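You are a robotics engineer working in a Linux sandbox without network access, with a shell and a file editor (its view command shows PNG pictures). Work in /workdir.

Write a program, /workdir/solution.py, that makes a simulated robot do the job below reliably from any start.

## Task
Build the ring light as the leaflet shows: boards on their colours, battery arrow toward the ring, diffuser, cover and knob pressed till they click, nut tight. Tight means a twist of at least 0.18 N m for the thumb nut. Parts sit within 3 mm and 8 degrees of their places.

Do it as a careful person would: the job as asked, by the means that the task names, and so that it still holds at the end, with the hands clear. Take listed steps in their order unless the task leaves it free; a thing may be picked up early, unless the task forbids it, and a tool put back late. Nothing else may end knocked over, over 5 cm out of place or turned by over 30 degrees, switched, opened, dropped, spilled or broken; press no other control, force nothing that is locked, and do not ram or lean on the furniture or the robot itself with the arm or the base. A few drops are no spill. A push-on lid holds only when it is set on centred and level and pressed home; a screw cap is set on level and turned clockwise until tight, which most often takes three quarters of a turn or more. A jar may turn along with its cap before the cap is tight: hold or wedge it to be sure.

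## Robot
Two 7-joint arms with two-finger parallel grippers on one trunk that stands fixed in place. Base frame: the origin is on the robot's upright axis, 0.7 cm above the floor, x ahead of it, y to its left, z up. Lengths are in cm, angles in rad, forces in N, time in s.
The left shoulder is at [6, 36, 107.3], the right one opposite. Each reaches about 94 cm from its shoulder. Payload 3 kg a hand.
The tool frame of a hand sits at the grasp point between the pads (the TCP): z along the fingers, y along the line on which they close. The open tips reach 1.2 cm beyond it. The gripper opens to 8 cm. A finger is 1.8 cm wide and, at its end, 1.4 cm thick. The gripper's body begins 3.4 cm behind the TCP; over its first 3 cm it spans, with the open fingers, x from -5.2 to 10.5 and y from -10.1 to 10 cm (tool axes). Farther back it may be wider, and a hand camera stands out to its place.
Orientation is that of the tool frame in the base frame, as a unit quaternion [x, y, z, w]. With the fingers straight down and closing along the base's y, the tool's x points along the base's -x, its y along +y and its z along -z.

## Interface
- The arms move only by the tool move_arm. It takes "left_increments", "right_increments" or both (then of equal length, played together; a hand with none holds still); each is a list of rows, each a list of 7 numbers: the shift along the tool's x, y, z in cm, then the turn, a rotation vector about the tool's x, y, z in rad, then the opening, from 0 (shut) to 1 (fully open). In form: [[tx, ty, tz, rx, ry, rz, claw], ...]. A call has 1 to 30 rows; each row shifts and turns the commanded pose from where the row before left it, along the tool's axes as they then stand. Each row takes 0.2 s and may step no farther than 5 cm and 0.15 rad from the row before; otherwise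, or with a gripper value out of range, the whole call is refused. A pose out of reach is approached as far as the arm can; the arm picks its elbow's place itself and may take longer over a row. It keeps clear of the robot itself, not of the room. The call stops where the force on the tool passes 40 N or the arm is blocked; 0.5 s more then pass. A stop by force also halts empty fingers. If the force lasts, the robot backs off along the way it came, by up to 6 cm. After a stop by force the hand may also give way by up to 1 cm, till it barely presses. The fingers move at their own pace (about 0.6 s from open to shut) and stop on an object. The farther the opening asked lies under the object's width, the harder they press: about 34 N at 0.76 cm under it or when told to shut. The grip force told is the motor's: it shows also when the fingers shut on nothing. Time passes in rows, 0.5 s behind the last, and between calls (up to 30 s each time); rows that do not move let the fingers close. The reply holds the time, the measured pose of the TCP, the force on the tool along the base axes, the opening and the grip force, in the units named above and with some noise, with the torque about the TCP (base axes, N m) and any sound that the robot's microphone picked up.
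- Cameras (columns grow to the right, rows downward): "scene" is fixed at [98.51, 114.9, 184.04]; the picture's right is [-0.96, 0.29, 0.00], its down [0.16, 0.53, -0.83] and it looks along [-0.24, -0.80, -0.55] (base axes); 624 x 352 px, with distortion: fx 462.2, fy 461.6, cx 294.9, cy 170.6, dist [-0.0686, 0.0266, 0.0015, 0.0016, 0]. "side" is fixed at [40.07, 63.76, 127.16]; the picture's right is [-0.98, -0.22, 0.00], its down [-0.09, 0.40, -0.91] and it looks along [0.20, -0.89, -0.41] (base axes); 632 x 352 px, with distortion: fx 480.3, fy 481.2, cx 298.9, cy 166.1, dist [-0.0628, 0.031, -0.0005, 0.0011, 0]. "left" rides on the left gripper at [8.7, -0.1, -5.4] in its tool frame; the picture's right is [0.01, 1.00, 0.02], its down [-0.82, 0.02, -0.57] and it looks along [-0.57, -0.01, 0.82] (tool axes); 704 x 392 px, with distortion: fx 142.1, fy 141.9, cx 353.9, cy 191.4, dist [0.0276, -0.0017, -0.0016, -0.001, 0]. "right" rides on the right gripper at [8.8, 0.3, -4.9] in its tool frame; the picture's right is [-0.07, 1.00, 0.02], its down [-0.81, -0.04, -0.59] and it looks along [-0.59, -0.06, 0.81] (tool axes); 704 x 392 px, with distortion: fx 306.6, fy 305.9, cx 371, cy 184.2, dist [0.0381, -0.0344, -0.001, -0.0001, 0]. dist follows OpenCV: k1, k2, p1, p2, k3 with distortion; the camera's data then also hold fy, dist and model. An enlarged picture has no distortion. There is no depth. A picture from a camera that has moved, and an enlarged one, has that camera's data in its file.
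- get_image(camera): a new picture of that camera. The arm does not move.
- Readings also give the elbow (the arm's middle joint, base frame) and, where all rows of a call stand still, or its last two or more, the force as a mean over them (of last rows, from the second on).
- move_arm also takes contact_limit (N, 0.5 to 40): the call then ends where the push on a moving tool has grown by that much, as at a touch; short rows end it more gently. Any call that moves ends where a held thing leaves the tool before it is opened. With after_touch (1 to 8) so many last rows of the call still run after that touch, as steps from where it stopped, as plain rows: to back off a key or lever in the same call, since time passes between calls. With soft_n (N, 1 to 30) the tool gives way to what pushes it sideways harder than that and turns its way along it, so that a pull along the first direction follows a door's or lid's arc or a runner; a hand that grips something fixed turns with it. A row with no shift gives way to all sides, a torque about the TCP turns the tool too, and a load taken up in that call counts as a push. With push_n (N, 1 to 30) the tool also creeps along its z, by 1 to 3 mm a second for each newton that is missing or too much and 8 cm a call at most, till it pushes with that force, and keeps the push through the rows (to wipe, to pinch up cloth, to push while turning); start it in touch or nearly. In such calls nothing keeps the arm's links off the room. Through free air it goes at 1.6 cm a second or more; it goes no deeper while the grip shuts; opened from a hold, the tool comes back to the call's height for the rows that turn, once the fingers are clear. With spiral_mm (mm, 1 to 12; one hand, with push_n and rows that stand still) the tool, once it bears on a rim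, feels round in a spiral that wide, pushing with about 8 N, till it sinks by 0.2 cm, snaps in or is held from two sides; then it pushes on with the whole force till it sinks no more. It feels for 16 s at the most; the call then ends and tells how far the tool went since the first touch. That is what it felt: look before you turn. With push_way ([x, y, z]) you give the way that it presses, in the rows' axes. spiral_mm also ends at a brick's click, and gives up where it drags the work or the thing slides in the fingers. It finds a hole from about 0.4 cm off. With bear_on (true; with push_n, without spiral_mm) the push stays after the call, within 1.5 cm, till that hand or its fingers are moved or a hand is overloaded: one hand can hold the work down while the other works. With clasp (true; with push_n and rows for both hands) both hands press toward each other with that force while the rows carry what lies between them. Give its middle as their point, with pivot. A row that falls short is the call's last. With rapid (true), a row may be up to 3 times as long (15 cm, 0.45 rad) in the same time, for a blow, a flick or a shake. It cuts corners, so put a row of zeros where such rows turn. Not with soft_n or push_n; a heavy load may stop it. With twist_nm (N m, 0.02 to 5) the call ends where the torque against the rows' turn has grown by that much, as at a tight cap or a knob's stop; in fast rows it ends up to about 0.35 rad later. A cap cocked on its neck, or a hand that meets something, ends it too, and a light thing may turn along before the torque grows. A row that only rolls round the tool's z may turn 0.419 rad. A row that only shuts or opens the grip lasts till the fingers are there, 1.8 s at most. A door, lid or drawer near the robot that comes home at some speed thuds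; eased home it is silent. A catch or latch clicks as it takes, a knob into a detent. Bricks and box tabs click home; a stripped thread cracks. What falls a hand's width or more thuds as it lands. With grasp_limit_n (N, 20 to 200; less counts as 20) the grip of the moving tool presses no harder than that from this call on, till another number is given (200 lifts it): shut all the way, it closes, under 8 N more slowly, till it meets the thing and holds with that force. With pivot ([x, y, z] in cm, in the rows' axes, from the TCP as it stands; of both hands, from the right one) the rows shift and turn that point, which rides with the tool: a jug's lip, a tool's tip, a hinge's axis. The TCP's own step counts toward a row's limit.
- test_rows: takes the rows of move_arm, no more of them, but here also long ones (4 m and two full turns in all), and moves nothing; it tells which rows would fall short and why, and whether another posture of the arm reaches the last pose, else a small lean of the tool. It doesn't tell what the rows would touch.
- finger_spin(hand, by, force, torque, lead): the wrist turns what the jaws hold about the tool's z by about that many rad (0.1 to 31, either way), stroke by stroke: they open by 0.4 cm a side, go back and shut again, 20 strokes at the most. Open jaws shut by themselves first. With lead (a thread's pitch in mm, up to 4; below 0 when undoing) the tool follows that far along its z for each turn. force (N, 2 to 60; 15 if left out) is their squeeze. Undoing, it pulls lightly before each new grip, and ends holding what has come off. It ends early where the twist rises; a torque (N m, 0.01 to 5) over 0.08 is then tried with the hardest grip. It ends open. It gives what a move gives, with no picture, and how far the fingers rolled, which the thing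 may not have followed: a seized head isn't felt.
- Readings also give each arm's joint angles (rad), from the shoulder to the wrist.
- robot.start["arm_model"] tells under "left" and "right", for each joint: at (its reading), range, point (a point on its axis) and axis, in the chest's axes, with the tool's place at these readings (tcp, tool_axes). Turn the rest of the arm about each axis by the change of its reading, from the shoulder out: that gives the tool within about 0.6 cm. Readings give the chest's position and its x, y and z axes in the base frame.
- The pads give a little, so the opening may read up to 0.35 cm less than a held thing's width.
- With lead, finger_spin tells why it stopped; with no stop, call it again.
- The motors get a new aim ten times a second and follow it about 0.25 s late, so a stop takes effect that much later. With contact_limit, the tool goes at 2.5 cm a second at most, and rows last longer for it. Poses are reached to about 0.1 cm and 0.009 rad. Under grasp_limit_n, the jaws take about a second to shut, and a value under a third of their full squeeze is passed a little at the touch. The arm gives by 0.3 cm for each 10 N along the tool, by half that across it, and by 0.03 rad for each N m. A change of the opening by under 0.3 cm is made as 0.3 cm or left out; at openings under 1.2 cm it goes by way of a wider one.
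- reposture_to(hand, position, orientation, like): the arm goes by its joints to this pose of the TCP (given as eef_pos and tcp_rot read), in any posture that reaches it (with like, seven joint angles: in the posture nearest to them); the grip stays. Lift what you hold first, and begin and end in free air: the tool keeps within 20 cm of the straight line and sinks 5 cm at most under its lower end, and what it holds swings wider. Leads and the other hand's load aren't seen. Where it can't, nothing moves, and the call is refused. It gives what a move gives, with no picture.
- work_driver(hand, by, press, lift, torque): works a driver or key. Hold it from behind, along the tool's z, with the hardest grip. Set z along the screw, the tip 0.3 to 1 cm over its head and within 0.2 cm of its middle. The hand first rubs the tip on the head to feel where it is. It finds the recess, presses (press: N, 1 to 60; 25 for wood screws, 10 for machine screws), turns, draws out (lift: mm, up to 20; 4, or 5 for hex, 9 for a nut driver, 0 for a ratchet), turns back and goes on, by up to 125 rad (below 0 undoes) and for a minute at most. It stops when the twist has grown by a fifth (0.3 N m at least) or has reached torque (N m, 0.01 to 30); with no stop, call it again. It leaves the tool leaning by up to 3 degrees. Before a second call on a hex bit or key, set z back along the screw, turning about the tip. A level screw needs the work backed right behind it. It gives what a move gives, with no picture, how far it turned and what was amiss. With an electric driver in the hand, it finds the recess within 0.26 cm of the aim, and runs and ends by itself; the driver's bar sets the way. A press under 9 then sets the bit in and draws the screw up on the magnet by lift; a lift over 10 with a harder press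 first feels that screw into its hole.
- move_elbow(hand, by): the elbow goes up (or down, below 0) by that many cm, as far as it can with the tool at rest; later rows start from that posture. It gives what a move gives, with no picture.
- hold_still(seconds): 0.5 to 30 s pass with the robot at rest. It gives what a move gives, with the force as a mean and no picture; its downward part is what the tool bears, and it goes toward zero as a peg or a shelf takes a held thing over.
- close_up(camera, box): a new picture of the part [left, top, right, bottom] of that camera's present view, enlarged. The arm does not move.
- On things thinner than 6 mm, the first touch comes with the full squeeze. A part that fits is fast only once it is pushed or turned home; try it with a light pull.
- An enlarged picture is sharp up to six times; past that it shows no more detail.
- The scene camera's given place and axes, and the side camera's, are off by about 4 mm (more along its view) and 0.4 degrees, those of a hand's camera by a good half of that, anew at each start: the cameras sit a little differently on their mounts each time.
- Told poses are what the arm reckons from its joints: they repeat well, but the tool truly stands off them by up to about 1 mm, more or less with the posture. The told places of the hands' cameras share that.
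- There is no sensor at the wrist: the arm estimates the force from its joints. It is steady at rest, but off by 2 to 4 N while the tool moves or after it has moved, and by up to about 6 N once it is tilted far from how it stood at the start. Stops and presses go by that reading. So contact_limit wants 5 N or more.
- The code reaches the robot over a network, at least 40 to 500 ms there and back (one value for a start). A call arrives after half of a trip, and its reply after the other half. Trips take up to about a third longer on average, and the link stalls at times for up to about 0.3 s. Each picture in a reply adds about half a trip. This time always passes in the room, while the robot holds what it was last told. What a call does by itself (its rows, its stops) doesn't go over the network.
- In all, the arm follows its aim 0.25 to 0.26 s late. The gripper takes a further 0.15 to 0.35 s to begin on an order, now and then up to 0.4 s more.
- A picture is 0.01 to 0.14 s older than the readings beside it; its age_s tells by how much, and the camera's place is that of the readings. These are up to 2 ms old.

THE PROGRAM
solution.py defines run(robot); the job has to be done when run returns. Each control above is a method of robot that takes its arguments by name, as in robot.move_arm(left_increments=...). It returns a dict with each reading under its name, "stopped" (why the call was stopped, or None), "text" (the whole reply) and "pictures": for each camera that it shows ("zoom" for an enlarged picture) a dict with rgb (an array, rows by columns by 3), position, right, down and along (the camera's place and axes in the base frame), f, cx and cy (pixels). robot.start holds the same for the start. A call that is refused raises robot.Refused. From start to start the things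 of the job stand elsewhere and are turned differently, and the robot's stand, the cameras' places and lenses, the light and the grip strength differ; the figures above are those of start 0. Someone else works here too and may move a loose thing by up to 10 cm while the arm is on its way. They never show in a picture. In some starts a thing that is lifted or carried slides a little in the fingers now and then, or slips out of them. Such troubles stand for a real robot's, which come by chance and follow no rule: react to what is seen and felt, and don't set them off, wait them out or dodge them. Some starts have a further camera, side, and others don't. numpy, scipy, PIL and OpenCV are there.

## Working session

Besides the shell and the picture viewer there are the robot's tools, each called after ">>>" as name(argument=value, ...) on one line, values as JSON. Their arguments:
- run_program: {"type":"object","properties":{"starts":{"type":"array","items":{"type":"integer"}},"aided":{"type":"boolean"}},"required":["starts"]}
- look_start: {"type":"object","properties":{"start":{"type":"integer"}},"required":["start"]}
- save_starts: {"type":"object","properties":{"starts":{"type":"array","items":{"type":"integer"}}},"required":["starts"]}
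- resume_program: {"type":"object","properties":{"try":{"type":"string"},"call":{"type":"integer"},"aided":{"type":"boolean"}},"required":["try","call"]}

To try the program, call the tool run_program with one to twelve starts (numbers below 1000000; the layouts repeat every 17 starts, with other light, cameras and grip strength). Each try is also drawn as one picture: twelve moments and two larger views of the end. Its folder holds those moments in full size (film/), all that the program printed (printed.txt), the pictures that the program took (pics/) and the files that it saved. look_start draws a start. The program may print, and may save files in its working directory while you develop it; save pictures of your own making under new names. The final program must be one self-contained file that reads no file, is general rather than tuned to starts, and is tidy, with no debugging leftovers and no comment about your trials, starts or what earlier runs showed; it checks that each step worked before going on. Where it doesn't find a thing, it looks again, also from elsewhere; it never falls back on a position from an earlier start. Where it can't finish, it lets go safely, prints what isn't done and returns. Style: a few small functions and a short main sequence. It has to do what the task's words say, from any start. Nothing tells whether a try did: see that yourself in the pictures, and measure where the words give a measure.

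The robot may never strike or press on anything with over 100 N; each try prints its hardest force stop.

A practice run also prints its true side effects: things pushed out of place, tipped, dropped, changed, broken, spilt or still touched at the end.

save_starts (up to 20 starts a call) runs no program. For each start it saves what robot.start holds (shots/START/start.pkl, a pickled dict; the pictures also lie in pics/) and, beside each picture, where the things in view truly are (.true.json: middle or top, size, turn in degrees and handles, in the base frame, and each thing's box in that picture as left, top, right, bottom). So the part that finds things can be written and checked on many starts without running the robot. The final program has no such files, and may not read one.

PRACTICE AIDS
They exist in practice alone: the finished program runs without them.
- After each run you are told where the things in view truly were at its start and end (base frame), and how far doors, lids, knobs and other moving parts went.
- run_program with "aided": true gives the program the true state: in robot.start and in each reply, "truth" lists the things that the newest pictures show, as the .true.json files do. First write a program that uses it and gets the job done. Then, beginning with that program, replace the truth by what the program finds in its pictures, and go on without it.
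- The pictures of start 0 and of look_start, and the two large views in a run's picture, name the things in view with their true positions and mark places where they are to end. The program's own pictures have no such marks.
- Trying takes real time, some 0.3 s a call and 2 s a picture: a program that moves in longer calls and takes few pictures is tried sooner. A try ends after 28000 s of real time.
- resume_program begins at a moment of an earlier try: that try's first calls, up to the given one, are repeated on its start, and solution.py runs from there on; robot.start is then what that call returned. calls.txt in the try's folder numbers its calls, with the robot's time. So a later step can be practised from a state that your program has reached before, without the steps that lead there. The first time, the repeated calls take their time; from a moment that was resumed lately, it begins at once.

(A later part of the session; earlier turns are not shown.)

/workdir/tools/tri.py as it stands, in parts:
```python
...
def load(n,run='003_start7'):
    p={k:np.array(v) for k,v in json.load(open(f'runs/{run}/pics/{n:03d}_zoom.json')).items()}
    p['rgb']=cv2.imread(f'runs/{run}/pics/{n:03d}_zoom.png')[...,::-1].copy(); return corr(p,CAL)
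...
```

View /workdir/out/a.png

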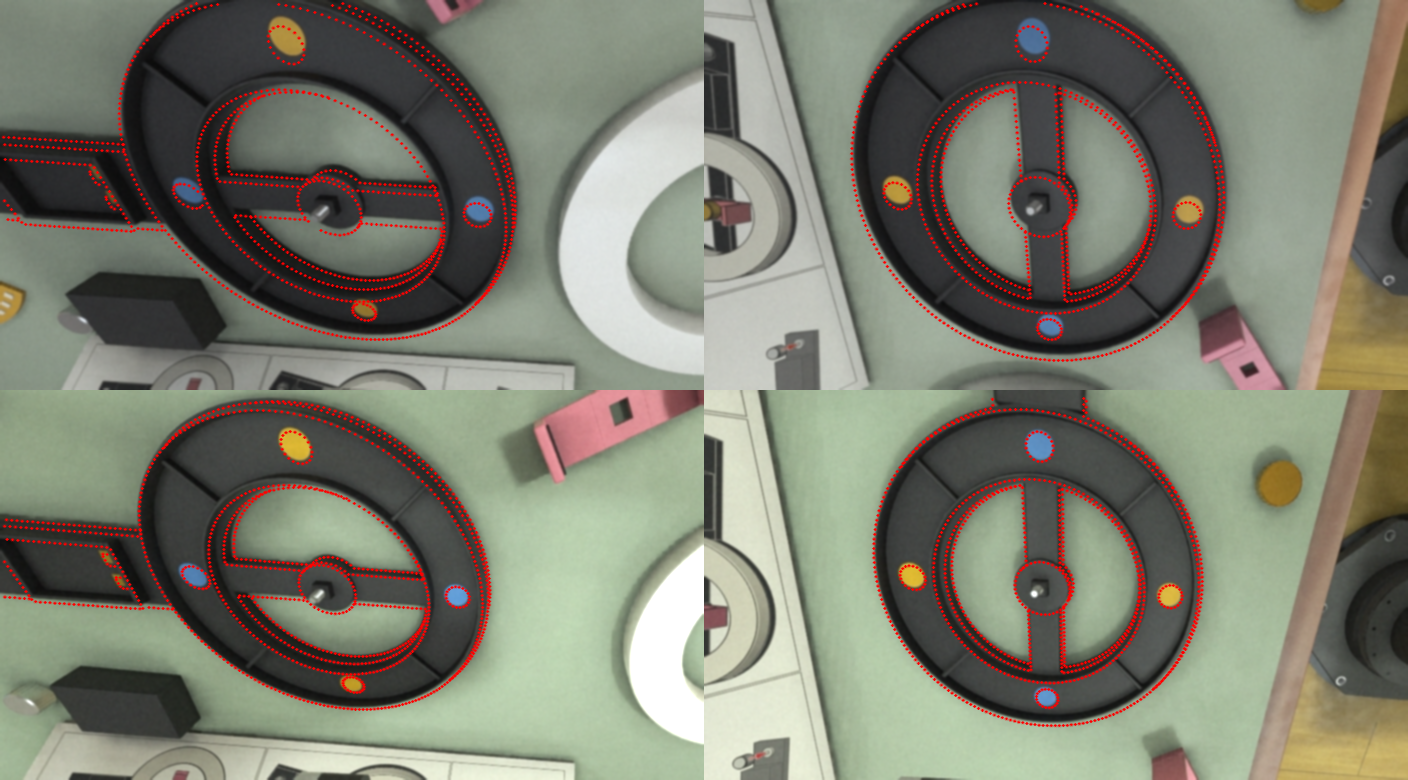

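```bash
cd /workdir && ls -la . src tools out runs | head -120
```

```text
.:
total 48
drwxr-xr-x  9 agent agent 4096 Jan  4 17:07 .
drwxr-xr-x 22 root  root  4096 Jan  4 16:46 ..
drwxr-xr-x  2 agent agent 4096 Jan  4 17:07 out
drwxr-xr-x  2 agent agent 4096 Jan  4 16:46 pics
drwxr-xr-x 15 agent agent 4096 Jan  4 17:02 runs
drwxr-xr-x 19 agent agent 4096 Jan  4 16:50 shots
-rw-r--r--  1 agent agent 4818 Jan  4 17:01 solution.py
drwxr-xr-x  2 agent agent 4096 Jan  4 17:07 src
drwxr-xr-x  3 agent agent 4096 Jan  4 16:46 start0
drwxr-xr-x  2 agent agent 4096 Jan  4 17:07 tools

out:
total 16960
drwxr-xr-x 2 agent agent    4096 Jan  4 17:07 .
drwxr-xr-x 9 agent agent    4096 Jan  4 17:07 ..
-rw-r--r-- 1 agent agent 1364435 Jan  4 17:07 a.png
-rw-r--r-- 1 agent agent 3975822 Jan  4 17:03 b.png
-rw-r--r-- 1 agent agent 3553593 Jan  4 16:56 c.png
-rw-r--r-- 1 agent agent    1322 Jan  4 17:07 cal.pkl
-rw-r--r-- 1 agent agent     280 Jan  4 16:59 cal7.npy
-rw-r--r-- 1 agent agent 2488479 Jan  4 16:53 leaf.png
-rw-r--r-- 1 agent agent 2828769 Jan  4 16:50 m_right.png
-rw-r--r-- 1 agent agent 3127421 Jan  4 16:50 m_scene.png

runs:
total 60
drwxr-xr-x 15 agent agent 4096 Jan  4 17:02 .
drwxr-xr-x  9 agent agent 4096 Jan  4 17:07 ..
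drwxr-xr-x  4 agent agent 4096 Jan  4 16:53 002_start7
drwxr-xr-x  4 agent agent 4096 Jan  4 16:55 003_start7
drwxr-xr-x  4 agent agent 4096 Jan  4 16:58 004_start7
drwxr-xr-x  4 agent agent 4096 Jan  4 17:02 005_start0
drwxr-xr-x  4 agent agent 4096 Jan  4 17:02 005_start1
drwxr-xr-x  4 agent agent 4096 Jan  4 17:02 005_start10
drwxr-xr-x  4 agent agent 4096 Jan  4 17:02 005_start2
drwxr-xr-x  4 agent agent 4096 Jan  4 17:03 005_start3
drwxr-xr-x  4 agent agent 4096 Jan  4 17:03 005_start4
drwxr-xr-x  4 agent agent 4096 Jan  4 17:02 005_start5
drwxr-xr-x  4 agent agent 4096 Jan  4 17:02 005_start6
drwxr-xr-x  4 agent agent 4096 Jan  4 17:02 005_start8
drwxr-xr-x  4 agent agent 4096 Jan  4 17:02 005_start9

src:
total 24
drwxr-xr-x 2 agent agent 4096 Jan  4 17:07 .
drwxr-xr-x 9 agent agent 4096 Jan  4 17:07 ..
-rw-r--r-- 1 agent agent 7507 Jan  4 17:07 a_shapes.py
-rw-r--r-- 1 agent agent 6390 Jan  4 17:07 b_view.py

tools:
total 44
drwxr-xr-x 2 agent agent 4096 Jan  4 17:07 .
drwxr-xr-x 9 agent agent 4096 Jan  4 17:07 ..
-rw-r--r-- 1 agent agent 2564 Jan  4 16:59 cal1.py
-rw-r--r-- 1 agent agent 2906 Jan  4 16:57 lib0.py
-rw-r--r-- 1 agent agent  780 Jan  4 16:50 mont.py
-rw-r--r-- 1 agent agent 4937 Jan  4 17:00 prof.py
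-rw-r--r-- 1 agent agent  605 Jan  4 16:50 summ.py
-rw-r--r-- 1 agent agent 2912 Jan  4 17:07 t1.py
-rw-r--r-- 1 agent agent 2745 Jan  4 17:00 tri.py
-rw-r--r-- 1 agent agent  427 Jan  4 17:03 v1.py
```

```bash
cd /workdir && cat src/a_shapes.py src/b_view.py
```

```text
"""Builds the ring light with the right arm and its hand camera.

Every part is found by its colours, measured by fitting its edges in a close-up, carried to
its seat on the housing, measured again in the fingers, set in by touch and then checked.
Lengths are in cm and poses are 4x4 matrices in the base frame.
"""
import itertools
from collections import namedtuple

import cv2
import numpy as np
from scipy import ndimage
from scipy.optimize import least_squares
from scipy.spatial.transform import Rotation

inv, norm = np.linalg.inv, np.linalg.norm


class Trouble(Exception):
    """A step did not go as planned."""


# ---------------------------------------------------------------- geometry

def frame(x=0.0, y=0.0, z=0.0, yaw=0.0):
    """A level pose, turned by yaw degrees."""
    return motion([x, y, z, 0, 0, np.radians(yaw)])


def motion(step):
    """The pose (or poses) given by a shift and a rotation vector."""
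    step = np.asarray(step, float)
    pose = np.zeros(step.shape[:-1] + (4, 4))
    pose[..., :3, :3] = Rotation.from_rotvec(step[..., 3:]).as_matrix()
    pose[..., :3, 3], pose[..., 3, 3] = step[..., :3], 1
    return pose


def step_of(pose):
    """The inverse of motion."""
    return np.r_[pose[:3, 3], Rotation.from_matrix(pose[:3, :3]).as_rotvec()]


def apply(pose, points):
    return np.asarray(points, float) @ pose[:3, :3].T + pose[:3, 3]


def yaw_of(pose):
    return np.degrees(np.arctan2(pose[1, 0], pose[0, 0]))


def tilt_of(pose):
    return np.degrees(np.arccos(np.clip(pose[2, 2], -1, 1)))


def wrap(angle, period=360):
    return (angle + period / 2) % period - period / 2


def rect(width, depth, x=0.0, y=0.0):
    return np.array([[-1, -1], [1, -1], [1, 1], [-1, 1]]) * [width / 2, depth / 2] + [x, y]


def arc(radius, x=0.0, y=0.0, start=0, end=357):
    angle = np.radians(np.linspace(start, end, abs(end - start) // 3 + 1))
    return radius * np.c_[np.cos(angle), np.sin(angle)] + [x, y]


def turned(outline, angle):
    return outline @ frame(yaw=angle)[:2, :2].T


# ---------------------------------------------------------------- the kit, at its nominal size

class Shape:
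    """A solid made of layers: (outline, height, colour, heights at which it shows an edge)."""
    CELL = 0.025

    def __init__(self, *layers, spacing=0.2):
        corners = np.vstack([layer[0] for layer in layers])
        self.low, self.high = corners.min(0), corners.max(0)
        self.top = max(layer[1] for layer in layers)
        self.radius = norm(corners, axis=1).max()
        self.colour = layers[0][2]
        size = self.cell(self.high)[::-1] + 3
        self.heights, self.colours = np.zeros(size, np.float32), np.zeros(size, np.uint8)
        edges = []
        for outline, height, colour, levels in layers:
            cv2.fillPoly(self.heights, [self.cell(outline)], height)
            cv2.fillPoly(self.colours, [self.cell(outline)], colour)
            ring = np.vstack([outline, outline[:1]])
            way = np.r_[0, np.cumsum(norm(np.diff(ring, axis=0), axis=1))]
            count = 4 * int(np.ceil(way[-1] / spacing / 4))
            at = (np.arange(count) + 0.5) * way[-1] / count
            xy, ahead = (np.c_[np.interp(a, way, ring[:, 0]), np.interp(a, way, ring[:, 1])]
                         for a in (at, at + 0.01))
            for z in np.multiply.outer(levels, np.ones(count)):
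                trust = (0.3 if colour in (BLACK, MAT) else 1) * np.where(z > 0, 1, 0.3)
                edges.append(np.c_[xy, z, ahead, z, trust])
        self.heights = cv2.erode(self.heights, np.ones((3, 3)))
        edges = np.vstack(edges or [np.zeros((0, 7))])
        self.points, self.ahead, self.trust = edges[:, :3], edges[:, 3:6], edges[:, 6]

    def cell(self, xy):
        return np.round((xy - self.low) / self.CELL).astype(np.int32) + 2

    def read(self, grid, xy):
        at = np.clip(self.cell(xy), 0, np.array(grid.shape[::-1]) - 1)
        return grid[at[..., 1], at[..., 0]]

    def hides(self, points, eye):
        """Which of the points lie behind this solid, seen from the eye (all in its frame)."""
        rays = eye - points
        rise = np.where(abs(rays[:, 2]) < 1e-6, 1e-6, rays[:, 2])
        ends = np.sort(np.clip((np.array([[0], [self.top]]) - points[:, 2]) / rise, 0, 1), 0)
        way = ends[0] + (ends[1] - ends[0]) * np.linspace(0.04, 1, 40)[:, None] ** 1.5
        probe = points + way[..., None] * rays
        z = probe[..., 2]
        return ((z > 0) & (z < self.read(self.heights, probe[..., :2]) - 0.01)).any(0)


MAT, BLACK, GREY, YELLOW, BLUE, PINK = range(6)
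POCKET, TRAY, SHAFT, FLOOR, HUB = 8.5, 15.3, 21.2, 1.0, 1.4


def housing_shape():
    window = np.vstack([arc(6.4, start=10, end=170), arc(1.78, start=142, end=38)])
    body = np.vstack([arc(10.6, start=14, end=346), [[23.12, -2.5], [23.12, 2.5]]])
    return Shape(
        (body, FLOOR, BLACK, [0, FLOOR]),
        (arc(10.3), 1.87, BLACK, [1.87]), (arc(10.08), FLOOR, BLACK, []),
        (arc(6.95), 1.87, BLACK, []), (arc(6.72), FLOOR, BLACK, [1.87]),
        *[(side * window, 0, MAT, [0, FLOOR]) for side in (1, -1)],
        (arc(1.78), HUB, BLACK, [HUB]), (rect(1, 1), 2.1, BLACK, []), (arc(0.3), 3.2, GREY, []),
        *[(turned(arc(0.8, POCKET), a), FLOOR, YELLOW if a % 180 else BLUE, [FLOOR])
          for a in range(0, 360, 90)],
        (rect(6.66, 4.22, TRAY), 1.95, BLACK, [1.95]), (rect(6.14, 3.76, TRAY), FLOOR, BLACK, []),
        *[(rect(1.2, 0.8, 13.03, y), FLOOR, YELLOW, [1.02]) for y in (-0.8, 0.8)],
        (arc(0.9, SHAFT), HUB, GREY, [HUB]), (arc(0.3, SHAFT), 2.4, GREY, []),
        spacing=0.3)


def board_shape(colour):
    plate = np.vstack([arc(9.92, start=-43, end=43), arc(7.08, start=43, end=-43)])
    lamps = [turned(rect(0.5, 0.5, r), side * a)
             for r in (7.8, 9.2) for a in (14, 22, 30, 38) for side in (1, -1)]
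    return Shape((plate - [POCKET, 0], 0.3, colour, [0.3]),
                 *[(lamp - [POCKET, 0], 0.3, GREY, [0.35]) for lamp in lamps],
                 (rect(1.37, 1.77), 1.68, GREY, [1.68]), spacing=0.26)


def battery_shape():
    label = [np.array([[-1.17, 0], [-0.45, -0.74], [-0.45, 0.74]]),
             rect(2.3, 1.46, 1.28), rect(1.4, 1.03, 1.01)]
    return Shape((rect(5.9, 3.5), 2.05, GREY, [0, 2.05]),
                 *[(rect(1.3, 0.88, -2.17, y), 2.05, YELLOW, [2.11]) for y in (-0.79, 0.79)],
                 *[(mark, 2.05, GREY, [2.11]) for mark in label], spacing=0.15)


def cradle_shape():
    return Shape((rect(2.78, 9.16), 0.78, PINK, [0, 0.78]), (rect(1.06, 1.06), 0, PINK, [0.8]),
                 *[(rect(2.5, 0.3, 0, y), 3.7, BLACK, []) for y in (-3.9, 3.9)],
                 *[(rect(2.76, 0.56, 0, y), 3.96, PINK, [3.96]) for y in (-4.29, 4.29)],
                 spacing=0.12)


def cap_shape(radius, height, colour):
    return Shape((arc(radius), height - 0.1, colour, [0, height - 0.1]),
                 (arc(radius - 0.1), height, colour, [height]), spacing=0.08)


HOUSING = housing_shape()
BOARDS = {colour: board_shape(colour) for colour in (YELLOW, BLUE)}
DIFFUSER = Shape((arc(10.6), 2.2, GREY, [0, 2.2]), (arc(6.4), 0, GREY, [0, 2.2]), spacing=0.3)
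BATTERY = battery_shape()
COVER = Shape((rect(7.17, 4.77), 2.48, BLACK, [0, 2.48]), spacing=0.12)
CRADLE = cradle_shape()
NUT = cap_shape(1.3, 1.5, YELLOW)
KNOB = cap_shape(1.1, 1.6, GREY)
FINGER = Shape((np.array([[-0.1, 1.3], [1.55, 1.3], [1.55, -0.6], [2.8, -2.4], [2.8, -4],
                          [1.0, -4], [0.8, -0.8], [-0.1, -0.8]]), 2.0, BLACK, []))


# ---------------------------------------------------------------- pictures

Fit = namedtuple("Fit", "pose quality seen points normals targets weights")


class View:
    """An undistorted picture with its camera's pose, and the solids that stand in its way."""

    def __init__(self, picture, mount, blockers=()):
        self.told = camera_pose(picture)
        self.pose = self.told @ mount
        self.focal = picture["f"]
        self.centre = np.array([picture["cx"], picture["cy"]]) - 0.5
        self.blockers = list(blockers)
        self.rgb = cv2.GaussianBlur(np.float32(picture["rgb"]), (0, 0), 1.1)
        self.size = np.array(self.rgb.shape[1::-1])
        light = np.sqrt(cv2.blur(self.rgb.mean(2), (7, 7)) + 10)[..., None]
        gx, gy = (cv2.Sobel(self.rgb, -1, *order) / 8 / light for order in ((1, 0), (0, 1)))
        self.tensor = np.dstack([(gx * gx).sum(2), (gx * gy).sum(2), (gy * gy).sum(2)])

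    def project(self, points):
        local = apply(inv(self.pose), points)
        return self.centre + self.focal * local[..., :2] / np.maximum(local[..., 2:], 0.1)

    def shows(self, points, blockers=()):
        pixels = self.project(points)
        seen = ((pixels > 3) & (pixels < self.size - 4)).all(-1)
        for shape, pose in self.blockers + list(blockers):
            back = inv(pose)
            seen[seen] = ~shape.hides(apply(back, points[seen]), apply(back, self.pose[:3, 3]))
        return seen

    def outline(self, shape, poses, chosen):
        """Pixels and unit normals of the chosen edge points, at one pose or many."""
        axes, origin = np.swapaxes(poses[..., :3, :3], -1, -2), poses[..., None, :3, 3]
        pixels = self.project(shape.points[chosen] @ axes + origin)
        along = self.project(shape.ahead[chosen] @ axes + origin) - pixels
        return pixels, along[..., ::-1] * [1, -1] / (norm(along, axis=-1, keepdims=True) + 1e-9)


def camera_pose(picture):
    pose = np.eye(4)
    axes = np.column_stack([picture[name] for name in ("right", "down", "along")])
    pose[:3, :3], pose[:3, 3] = Rotation.from_matrix(axes).as_matrix(), picture["position"]
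    return pose


def sample(image, pixels):
    return cv2.remap(image, np.float32(pixels), None, cv2.INTER_LINEAR)


def edge_strength(tensor, nx, ny):
    """How clearly (0 to 1) an edge runs across the direction nx, ny."""
    xx, xy, yy = np.moveaxis(tensor, -1, 0)
    across = np.maximum(nx * nx * xx + 2 * nx * ny * xy + ny * ny * yy, 0)
    contrast = np.maximum(np.sqrt(across) - np.sqrt(abs(xx + yy - across)) - 0.08, 0)
    return contrast / (contrast + 0.5)


def search(view, shape, pose, axes, span):
    """The pose, within span along and about the axes, whose edges best cover the picture's."""
    span, best = np.array(span, float), np.zeros(6)
    angles = np.arange(12) * np.pi / 12
    strength = [np.float32(edge_strength(view.tensor, np.cos(a), np.sin(a))) for a in angles]
    local = inv(axes) @ pose
    for _ in range(4):
        pose = axes @ motion(best) @ local
        chosen = np.flatnonzero(view.shows(apply(pose, shape.points), [(shape, pose)]))
        if len(chosen) < 10:
            break
        chosen = chosen[np.linspace(0, len(chosen) - 1, min(len(chosen), 240)).astype(int)]
        tried = axes @ motion(best + np.vstack([np.zeros(6), np.diag(span)])) @ local
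        pixels = view.outline(shape, tried, chosen)[0]
        travel = norm(pixels[1:] - pixels[0], axis=2).mean(1)
        stride = max(1.5, travel.max() / 7)
        counts = np.ceil(travel / stride - 0.01).astype(int)
        steps = best + np.array(list(itertools.product(
            *[np.linspace(-s, s, 2 * n + 1) for s, n in zip(span, counts)])))
        spread = np.ones((2 * int(stride / 2) + 1,) * 2)
        maps = np.array([cv2.GaussianBlur(cv2.dilate(m, spread), (0, 0), stride / 3)
                         for m in strength])
        pixels, normals = view.outline(shape, axes @ motion(steps) @ local, chosen)
        u, v = np.moveaxis(np.clip(np.round(pixels).astype(int), 0, view.size - 1), -1, 0)
        kind = np.round(np.arctan2(normals[..., 1], normals[..., 0]) * 12 / np.pi).astype(int)
        best = steps[np.argmax(maps[kind % 12, v, u] @ np.sqrt(shape.trust[chosen]))]
        span = 1.6 * span / np.maximum(counts, 1)
        if stride <= 1.5:
            break
    return best


def fit(view, shape, pose, axes, span, slack=0.0):
    """Fits the shape's edges to the picture. It may move by span, and in fine by slack too."""
    step, local = search(view, shape, pose, axes, span), inv(axes) @ pose
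    prior = np.diag(1 / (np.maximum(span, slack) + 1e-6) ** 2)
    pose = axes @ motion(step) @ local
    chosen = view.shows(apply(pose, shape.points), [(shape, pose)])
    if chosen.sum() < 10:
        return Fit(pose, 0.0, 0.0, *[None] * 4)
    trust, rows, offsets = shape.trust[chosen], np.arange(chosen.sum()), np.arange(-14, 15)
    depth = norm(apply(pose, shape.points[chosen]) - view.pose[:3, 3], axis=1)
    blur = np.hypot(0.9, 0.022 * view.focal / depth)[:, None]
    for width in (2.5, 2, 1.5, 1.2, 1, 1, 1):
        poses = axes @ motion(step + np.vstack([np.zeros(6), 1e-4 * np.eye(6)])) @ local
        pixels, normals = view.outline(shape, poses, chosen)
        slopes = ((pixels[1:] - pixels[0]) * normals[0]).sum(2).T / 1e-4
        pixels, normals = pixels[0], normals[0]
        tensor = sample(view.tensor, pixels[:, None] + offsets[:, None] * normals[:, None])
        profile = edge_strength(tensor, normals[:, :1], normals[:, 1:])
        before, here, after = profile[:, :-2], profile[:, 1:-1], profile[:, 2:]
        bend = np.maximum(2 * here - before - after, 1e-6)
        shifts = offsets[1:-1] + np.clip((after - before) / (2 * bend), -0.5, 0.5)
        merit = here * (here > before) * (here >= after) * np.exp(-(shifts / width / blur) ** 2 / 2)
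        pick = merit.argmax(1)
        shift, merit = shifts[rows, pick], merit[rows, pick]
        weights = trust * merit * here[rows, pick] / blur[:, 0] ** 2
        step = step + np.linalg.solve(slopes.T * weights @ slopes + prior,
                                      slopes.T * weights @ shift - prior @ step)
    quality = np.average(np.minimum(merit / 0.4, 1), weights=trust)
    return Fit(axes @ motion(step) @ local, quality, chosen.mean(), shape.points[chosen],
               normals, pixels + shift[:, None] * normals, weights)
```

```bash
cd /workdir && cat tools/t1.py tools/lib0.py tools/mont.py; cat solution.py | tail -80
```

```text
import sys,pickle,time; sys.path.insert(0,'tools')
exec(open('src/a_shapes.py').read()+open('src/b_view.py').read())
from mont import mont
np.set_printoptions(precision=3,suppress=True,linewidth=170)
def sized(p,s): return p@np.diag([s,s,s,1])
def rigid(p):
    p=p.copy(); p[:3,:3]/=norm(p[:3,0]); return p
def draw(view,shape,pose,txt=''):
    im=np.clip(view.rgb[...,::-1]*1.1+10,0,255).astype(np.uint8).copy()
    P=apply(pose,shape.points); P=P[view.shows(P,[(shape,pose)])]
    for u in view.project(P): cv2.circle(im,tuple(int(round(x*8)) for x in u),7,(0,0,255),-1,cv2.LINE_AA,3)
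    cv2.putText(im,txt,(3,20),0,.7,(255,0,255),2); return im
def fingers(rd):
    T=np.eye(4);T[:3,:3]=Rotation.from_quat(rd['right_tcp_rot']).as_matrix();T[:3,3]=rd['right_eef_pos'];w=rd['right_gripper_width']/2
    return [(FINGER,T@np.array([[0,0,1,-1],[sd,0,0,sd*w],[0,1,0,0],[0,0,0,1]])) for sd in (1,-1)]
def truth_pose(t,s):
    p=frame(*t['centre'][:2],t['foot_top_z'][0],t['yaw'])
    if 'housing' in t['name']: p=p@frame(-6.3*s)
    if 'light board' in t['name']: p=p@frame(0,.95*s,0,90)
    return p
SH={'ring light housing':HOUSING,'yellow light board':BOARDS[YELLOW],'blue light board':BOARDS[BLUE],'battery pack':BATTERY,'phone cradle':CRADLE,'battery cover':COVER,'diffuser ring':DIFFUSER,'thumb nut':NUT,'dimmer knob':KNOB}
def bundle(views,fits,pose,marks=False):
    def res(x):
        out=[x[:6]/[.25,.25,.35,.005,.005,.005]*3]
        for v,f in zip(views,fits):
            v.pose=v.told@motion(x[:6])
            w=f.weights
            if marks: 
                r=norm(f.points[:,:2],axis=1); w=w*((abs(r-8.5)<1)|((abs(r-13)<.8)&(abs(f.points[:,1])<1.3))|((abs(r-21.2)<1)&(abs(f.points[:,1])<1.3)))
            out.append(((v.project(apply(frame(*x[6:10]),f.points*x[10]))-f.targets)*f.normals).sum(1)*np.sqrt(w))
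        return np.concatenate(out)
    return least_squares(res,np.r_[np.zeros(6),pose[:3,3],yaw_of(pose),1]).x
if __name__=='__main__':
  ims=[];CAL={}
  for st_ in (0,1,2,3,4,5,6,8,9,10):
    LOG,tags,st=pickle.load(open(f'runs/005_start{st_}/log.pkl','rb'))
    H=st['truth'][0]; s=(H['size'][0]+H['size'][1])/55; hp=truth_pose(H,s)
    views=[View(p,np.eye(4),fingers(rd)) for (p,rd),t in zip(LOG,tags) if t[0]=='cal']
    t0=time.time()
    fits=[fit(v,HOUSING,sized(hp,s),hp,[1,1,0,0,0,.04],[1,1,1,.02,.02,.04]) for v in views]
    print(st_,'q',np.array([f.quality for f in fits]).round(2),'t %.2f'%((time.time()-t0)/8))
    for use,m in ((range(8),0),(range(8),1),((1,4,5,6,7),1),((4,5,7),1)):
        x=bundle([views[i] for i in use],[fits[i] for i in use],hp,m)
        print('   ',x[:3],np.degrees(x[3:6]).round(2),x[6:9]-hp[:3,3],'%.2f %.4f'%(x[9]-yaw_of(hp),x[10]/s))
        if m and len(use)==8: CAL[st_]=x
    if st_ in(3,5): ims+=[draw(v,HOUSING,f.pose) for v,f in list(zip(views,fits))[4:7:2]]
  mont(ims,'out/a.png',2,704); pickle.dump(CAL,open('out/cal.pkl','wb'))
import numpy as np, pickle, cv2, json
from scipy.spatial.transform import Rotation as Rot

LOG=[]
def down(yaw_deg, pitch_deg=0.0):
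    """fingers down; yaw 0: tool x = -base x. pitch>0 : tilts about tool y"""
    return Rot.from_euler('z', yaw_deg, degrees=True) * Rot.from_quat([0,1,0,0]) * Rot.from_euler('y', pitch_deg, degrees=True)

class Bot:
    def __init__(s, robot):
        s.r = robot; s.last = robot.start
    def pose(s, h):
        return np.array(s.last[h+'_eef_pos'],float), Rot.from_quat(s.last[h+'_tcp_rot'])
    def rows(s, h, p1, R1, claw, step=4.0, turn=0.14):
        p0,R0 = s.pose(h)
        p1=np.array(p1,float)
        rv=(R0.inv()*R1).as_rotvec()
        n=int(max(1,np.ceil(np.linalg.norm(p1-p0)/step),np.ceil(np.linalg.norm(rv)/turn)))
        rows=[];R=R0
        for i in range(n):
            rows.append([*R.inv().apply((p1-p0)/n),*(rv/n),claw]); R=R*Rot.from_rotvec(rv/n)
        return [[float(x) for x in r] for r in rows]
    def go(s,h,p1,R1,claw=1.0,step=4.0,turn=0.14,**kw):
        rows=s.rows(h,p1,R1,claw,step,turn)
        for i in range(0,len(rows),30):
            s.last=s.r.move_arm(**{h+'_increments':rows[i:i+30]},**kw)
            if s.last['stopped']: break
        return s.last

def proj(pic,P):
    P=np.atleast_2d(P)-pic['position']
    x=P@pic['right']/(P@pic['along']); y=P@pic['down']/(P@pic['along'])
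    if 'dist' in pic:
        k1,k2,p1,p2,k3=pic['dist']; r2=x*x+y*y; g=1+k1*r2+k2*r2*r2+k3*r2**3
        x,y=x*g+2*p1*x*y+p2*(r2+2*x*x), y*g+p1*(r2+2*y*y)+2*p2*x*y
    return np.c_[pic['cx']+pic['f']*x,pic['cy']+pic.get('fy',pic['f'])*y]

def cam_in_tool(st,h):
    p=np.array(st[h+'_eef_pos']);R=Rot.from_quat(st[h+'_tcp_rot']);c=st['pictures'][h]
    return dict(c, position=R.inv().apply(c['position']-p), right=R.inv().apply(c['right']), down=R.inv().apply(c['down']), along=R.inv().apply(c['along']))
def cam_now(b,h):
    c=cam_in_tool(b.r.start,h);p,R=b.pose(h)
    return dict(c, position=p+R.apply(c['position']), right=R.apply(c['right']), down=R.apply(c['down']), along=R.apply(c['along']))
def zoom(b,h,P,rad):
    c=cam_now(b,h);P=np.array(P,float)
    uv=proj(c,P)[0]; d=(P-c['position'])@c['along']; hh=c['f']*rad/d
    box=[uv[0]-hh*1.796,uv[1]-hh,uv[0]+hh*1.796,uv[1]+hh]
    box=np.clip(box,0,[704,392,704,392])
    r=b.r.close_up(camera=h,box=[int(round(x)) for x in box])
    LOG.append((dict(r['pictures']['zoom']),{k:v for k,v in b.last.items() if k!='pictures'}))
    return r['pictures']['zoom']
def aim(b,h,P,dist,yaw,pitch,claw=1.0,off=12):
    """camera at dist from P; P is 'off' degrees above the picture's centre"""
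    c=cam_in_tool(b.r.start,h);R=down(yaw,pitch)
    o=np.radians(off)
    ray=R.apply(c['along']*np.cos(o)-c['down']*np.sin(o))
    p=np.array(P)-ray*dist-R.apply(c['position'])
    r=b.go(h,p,R,claw)
    b.last=b.r.hold_still(seconds=0.5)
    print('aim',p.round(1),b.pose(h)[0],r['stopped'])
import sys, cv2, numpy as np
def mont(files,out,cols=3,w=660):
    ims=[]
    for f in files:
        im=cv2.imread(f) if isinstance(f,str) else f
        if im is None: im=np.zeros((352,624,3),np.uint8)
        im=cv2.resize(im,(w,int(im.shape[0]*w/im.shape[1])),interpolation=cv2.INTER_AREA if w<im.shape[1] else cv2.INTER_CUBIC)
        if isinstance(f,str): cv2.putText(im,f[-40:],(3,14),0,0.45,(0,255,255),1)
        ims.append(im)
    h=max(i.shape[0] for i in ims)
    ims=[np.pad(i,((0,h-i.shape[0]),(0,0),(0,0))) for i in ims]
    while len(ims)%cols: ims.append(np.zeros_like(ims[0]))
    cv2.imwrite(out,np.vstack([np.hstack(ims[i:i+cols]) for i in range(0,len(ims),cols)]))
if __name__=='__main__':
    mont(sys.argv[4:],sys.argv[1],int(sys.argv[2]),int(sys.argv[3]))

class Bot:
    def __init__(s, robot):
        s.r = robot; s.last = robot.start
    def pose(s, h):
        return np.array(s.last[h+'_eef_pos'],float), Rot.from_quat(s.last[h+'_tcp_rot'])
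    def rows(s, h, p1, R1, claw, step=4.0, turn=0.14):
        p0,R0 = s.pose(h)
        p1=np.array(p1,float)
        rv=(R0.inv()*R1).as_rotvec()
        n=int(max(1,np.ceil(np.linalg.norm(p1-p0)/step),np.ceil(np.linalg.norm(rv)/turn)))
        rows=[];R=R0
        for i in range(n):
            rows.append([*R.inv().apply((p1-p0)/n),*(rv/n),claw]); R=R*Rot.from_rotvec(rv/n)
        return [[float(x) for x in r] for r in rows]
    def go(s,h,p1,R1,claw=1.0,step=4.0,turn=0.14,**kw):
        rows=s.rows(h,p1,R1,claw,step,turn)
        for i in range(0,len(rows),30):
            s.last=s.r.move_arm(**{h+'_increments':rows[i:i+30]},**kw)
            if s.last['stopped']: break
        return s.last

def proj(pic,P):
    P=np.atleast_2d(P)-pic['position']
    x=P@pic['right']/(P@pic['along']); y=P@pic['down']/(P@pic['along'])
    if 'dist' in pic:
        k1,k2,p1,p2,k3=pic['dist']; r2=x*x+y*y; g=1+k1*r2+k2*r2*r2+k3*r2**3
        x,y=x*g+2*p1*x*y+p2*(r2+2*x*x), y*g+p1*(r2+2*y*y)+2*p2*x*y
    return np.c_[pic['cx']+pic['f']*x,pic['cy']+pic.get('fy',pic['f'])*y]

def cam_in_tool(st,h):
    p=np.array(st[h+'_eef_pos']);R=Rot.from_quat(st[h+'_tcp_rot']);c=st['pictures'][h]
    return dict(c, position=R.inv().apply(c['position']-p), right=R.inv().apply(c['right']), down=R.inv().apply(c['down']), along=R.inv().apply(c['along']))
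def cam_now(b,h):
    c=cam_in_tool(b.r.start,h);p,R=b.pose(h)
    return dict(c, position=p+R.apply(c['position']), right=R.apply(c['right']), down=R.apply(c['down']), along=R.apply(c['along']))
def zoom(b,h,P,rad):
    c=cam_now(b,h);P=np.array(P,float)
    uv=proj(c,P)[0]; d=(P-c['position'])@c['along']; hh=c['f']*rad/d
    box=[uv[0]-hh*1.796,uv[1]-hh,uv[0]+hh*1.796,uv[1]+hh]
    box=np.clip(box,0,[704,392,704,392])
    r=b.r.close_up(camera=h,box=[int(round(x)) for x in box])
    LOG.append((dict(r['pictures']['zoom']),{k:v for k,v in b.last.items() if k!='pictures'}))
    return r['pictures']['zoom']
def aim(b,h,P,dist,yaw,pitch,claw=1.0,off=12):
    """camera at dist from P; P is 'off' degrees above the picture's centre"""
    c=cam_in_tool(b.r.start,h);R=down(yaw,pitch)
    o=np.radians(off)
    ray=R.apply(c['along']*np.cos(o)-c['down']*np.sin(o))
    p=np.array(P)-ray*dist-R.apply(c['position'])
    r=b.go(h,p,R,claw)
    b.last=b.r.hold_still(seconds=0.5)
    if r['stopped'] or np.linalg.norm(b.pose(h)[0]-p)>.4: print('aim',p.round(1),b.pose(h)[0],r['stopped'])

def run(robot):
    b=Bot(robot)
    T={t['name']:t for t in robot.start['truth']}
    H=T['ring light housing']; a=np.radians(H['yaw']); u=np.array([np.cos(a),np.sin(a),0]); v=np.array([-u[1],u[0],0])
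    C=np.array(H['centre'])-u*(H['size'][0]-H['size'][1])/2; C[2]=H['foot_top_z'][0]+1
    h='right'; tags=[]
    b.go('left',[38,38,110],down(0))
    c=cam_in_tool(robot.start,h)
    AZ=(-14,12,35)
    for az in AZ:
        p=np.array([6+58*np.cos(np.radians(az)),-36+58*np.sin(np.radians(az)),108])
        r=b.go(h,p,down(az,15)); b.last=robot.hold_still(seconds=.5)
        if r['stopped'] or np.linalg.norm(b.pose(h)[0]-p)>.4: print('station',az,r['stopped'],b.pose(h)[0]-p)
        box=np.clip([c['cx']-c['f']*1.0,c['cy']-c['f']*.62,c['cx']+c['f']*1.0,c['cy']+c['f']*.48],0,[704,392,704,392])
        LOG.append((dict(robot.close_up(camera=h,box=[int(x) for x in box])['pictures']['zoom']),{k:v for k,v in b.last.items() if k!='pictures'})); tags.append(('wide',az))
        zoom(b,h,C+u*6,13); tags.append(('cal',az))
        for t in robot.start['truth']:
            if 'size' not in t or t is H or t['name'] in('green backdrop board','ring light leaflet'): continue
            ta=np.degrees(np.arctan2(t['centre'][1]+36,t['centre'][0]-6))
            if min(AZ,key=lambda x:abs(x-ta))==az:
                zoom(b,h,t['centre'],max(max(t['size'][:2])/2+2,390/12*42/c['f'])); tags.append(('part',t))
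    for yaw,pitch,d,side in ((-80,12,27,0),(0,0,26,14),(0,0,26,-14),(90,12,27,8),(180,42,29,0)):
        aim(b,h,C+down(yaw).apply([0,side,0]),d,yaw,pitch,off=8); zoom(b,h,C,12.5); tags.append(('cal',(yaw,side)))
    b.go(h,[64,C[1]-7,108],down(0,-30)); b.last=robot.hold_still(seconds=.5)
    zoom(b,h,[C[0]+23,C[1]-7,C[2]+11],17); tags.append(('leaflet',0))
    pickle.dump((LOG,tags,{k:v for k,v in robot.start.items()}),open('log.pkl','wb'))
```

```bash
cd /workdir && python tools/mont.py out/a.png 2 800 start0/pics/000_scene.png start0/pics/000_right.png start0/pics/000_left.png start0/pics/000_side.png; ls runs/005_start0 runs/005_start0/pics | head -60; python - <<'E'
import json
t=json.load(open('/workdir/shots/0/pics/000_scene.true.json')) if __import__('os').path.exists('/workdir/shots/0/pics/000_scene.true.json') else None
print(type(t))
for x in (t if isinstance(t,list) else t.get('things',t)): print(x)
E
```

```text
runs/005_start0:
calls.txt
film
film.png
log.pkl
pics
printed.txt
solution.py

runs/005_start0/pics:
000_left.json
000_left.png
000_right.json
000_right.png
000_scene.json
000_scene.png
000_side.json
000_side.png
005_zoom.json
005_zoom.png
006_zoom.json
006_zoom.png
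007_zoom.json
007_zoom.png
008_zoom.json
008_zoom.png
009_zoom.json
009_zoom.png
010_zoom.json
010_zoom.png
011_zoom.json
011_zoom.png
012_zoom.json
012_zoom.png
013_zoom.json
013_zoom.png
017_zoom.json
017_zoom.png
018_zoom.json
018_zoom.png
019_zoom.json
019_zoom.png
022_zoom.json
022_zoom.png
024_zoom.json
024_zoom.png
025_zoom.json
025_zoom.png
026_zoom.json
026_zoom.png
030_zoom.json
030_zoom.png
034_zoom.json
034_zoom.png
037_zoom.json
037_zoom.png
041_zoom.json
041_zoom.png
045_zoom.json
045_zoom.png
<class 'dict'>
{'name': 'ring light housing', 'centre': [70.3, -29.4, 76.4], 'size': [35.7, 22.4, 3.4], 'yaw': -95.0, 'tilt': 0, 'foot_top_z': [74.7, 78.1], 'box': [231, 167, 290, 224]}
{'name': 'yellow light board', 'centre': [62.2, -57.7, 75.6], 'size': [14.3, 5.0, 1.8], 'yaw': 82.0, 'tilt': 0, 'foot_top_z': [74.7, 76.5], 'box': [255, 146, 267, 164]}
{'name': 'blue light board', 'centre': [55.7, -55.7, 75.6], 'size': [14.3, 5.0, 1.8], 'yaw': -120.0, 'tilt': 0, 'foot_top_z': [74.7, 76.5], 'box': [271, 148, 278, 164]}
{'name': 'yellow light board', 'centre': [79.7, -57.5, 75.6], 'size': [14.3, 5.0, 1.8], 'yaw': 80.0, 'tilt': 0, 'foot_top_z': [74.7, 76.5], 'box': [217, 152, 229, 171]}
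{'name': 'blue light board', 'centre': [69.2, -57.7, 75.6], 'size': [14.3, 5.0, 1.8], 'yaw': 67.0, 'tilt': 0, 'foot_top_z': [74.7, 76.5], 'box': [238, 149, 252, 166]}
{'name': 'battery pack', 'centre': [54.9, -41.7, 75.8], 'size': [6.3, 3.8, 2.2], 'yaw': 121.0, 'tilt': 0, 'foot_top_z': [74.7, 76.9], 'box': [278, 164, 291, 176]}
{'name': 'phone cradle', 'centre': [57.0, -11.2, 76.8], 'size': [3.0, 9.7, 4.2], 'yaw': -169.0, 'tilt': 0, 'foot_top_z': [74.7, 78.9], 'box': [295, 199, 314, 225]}
{'name': 'battery cover', 'centre': [80.0, -40.5, 76.0], 'size': [7.6, 5.1, 2.6], 'yaw': 85.0, 'tilt': 0, 'foot_top_z': [74.7, 77.3], 'box': [222, 172, 236, 189]}
{'name': 'diffuser ring', 'centre': [72.5, 0.8, 75.8], 'size': [22.4, 22.4, 2.3], 'yaw': 27.0, 'tilt': 0, 'foot_top_z': [74.7, 77.0], 'box': [239, 220, 304, 256]}
{'name': 'thumb nut', 'centre': [54.7, -30.6, 75.5], 'size': [2.7, 2.7, 1.6], 'yaw': -134.0, 'tilt': 0, 'foot_top_z': [74.7, 76.2]}
{'name': 'dimmer knob', 'centre': [77.7, -49.0, 75.5], 'size': [2.3, 2.3, 1.7], 'yaw': -40.0, 'tilt': 0, 'foot_top_z': [74.7, 76.3], 'box': [228, 166, 233, 172]}
{'name': 'pair of orange shorts', 'centre': [73.1, 37.9, 93.6], 'corners': [[64.6, 45.1, 92.7], [67.0, 26.6, 92.8], [80.7, 25.6, 91.4], [78.5, 49.2, 90.7]], 'top_z': 102.0, 'own_corners': [[69.0, 39.4, 90.4], [68.2, 27.5, 90.5], [78.9, 25.4, 90.8], [82.9, 39.2, 90.6]], 'lies_open': 0.18, 'neck': [74.5, 30.0, 90.5], 'box': [254, 255, 348, 335]}
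{'name': 'green backdrop board', 'centre': [78.3, -27.6, 74.2], 'size': [79.1, 52.6, 0.8], 'yaw': -95.0, 'tilt': 0, 'foot_top_z': [73.8, 74.7], 'box': [168, 144, 325, 266]}
```

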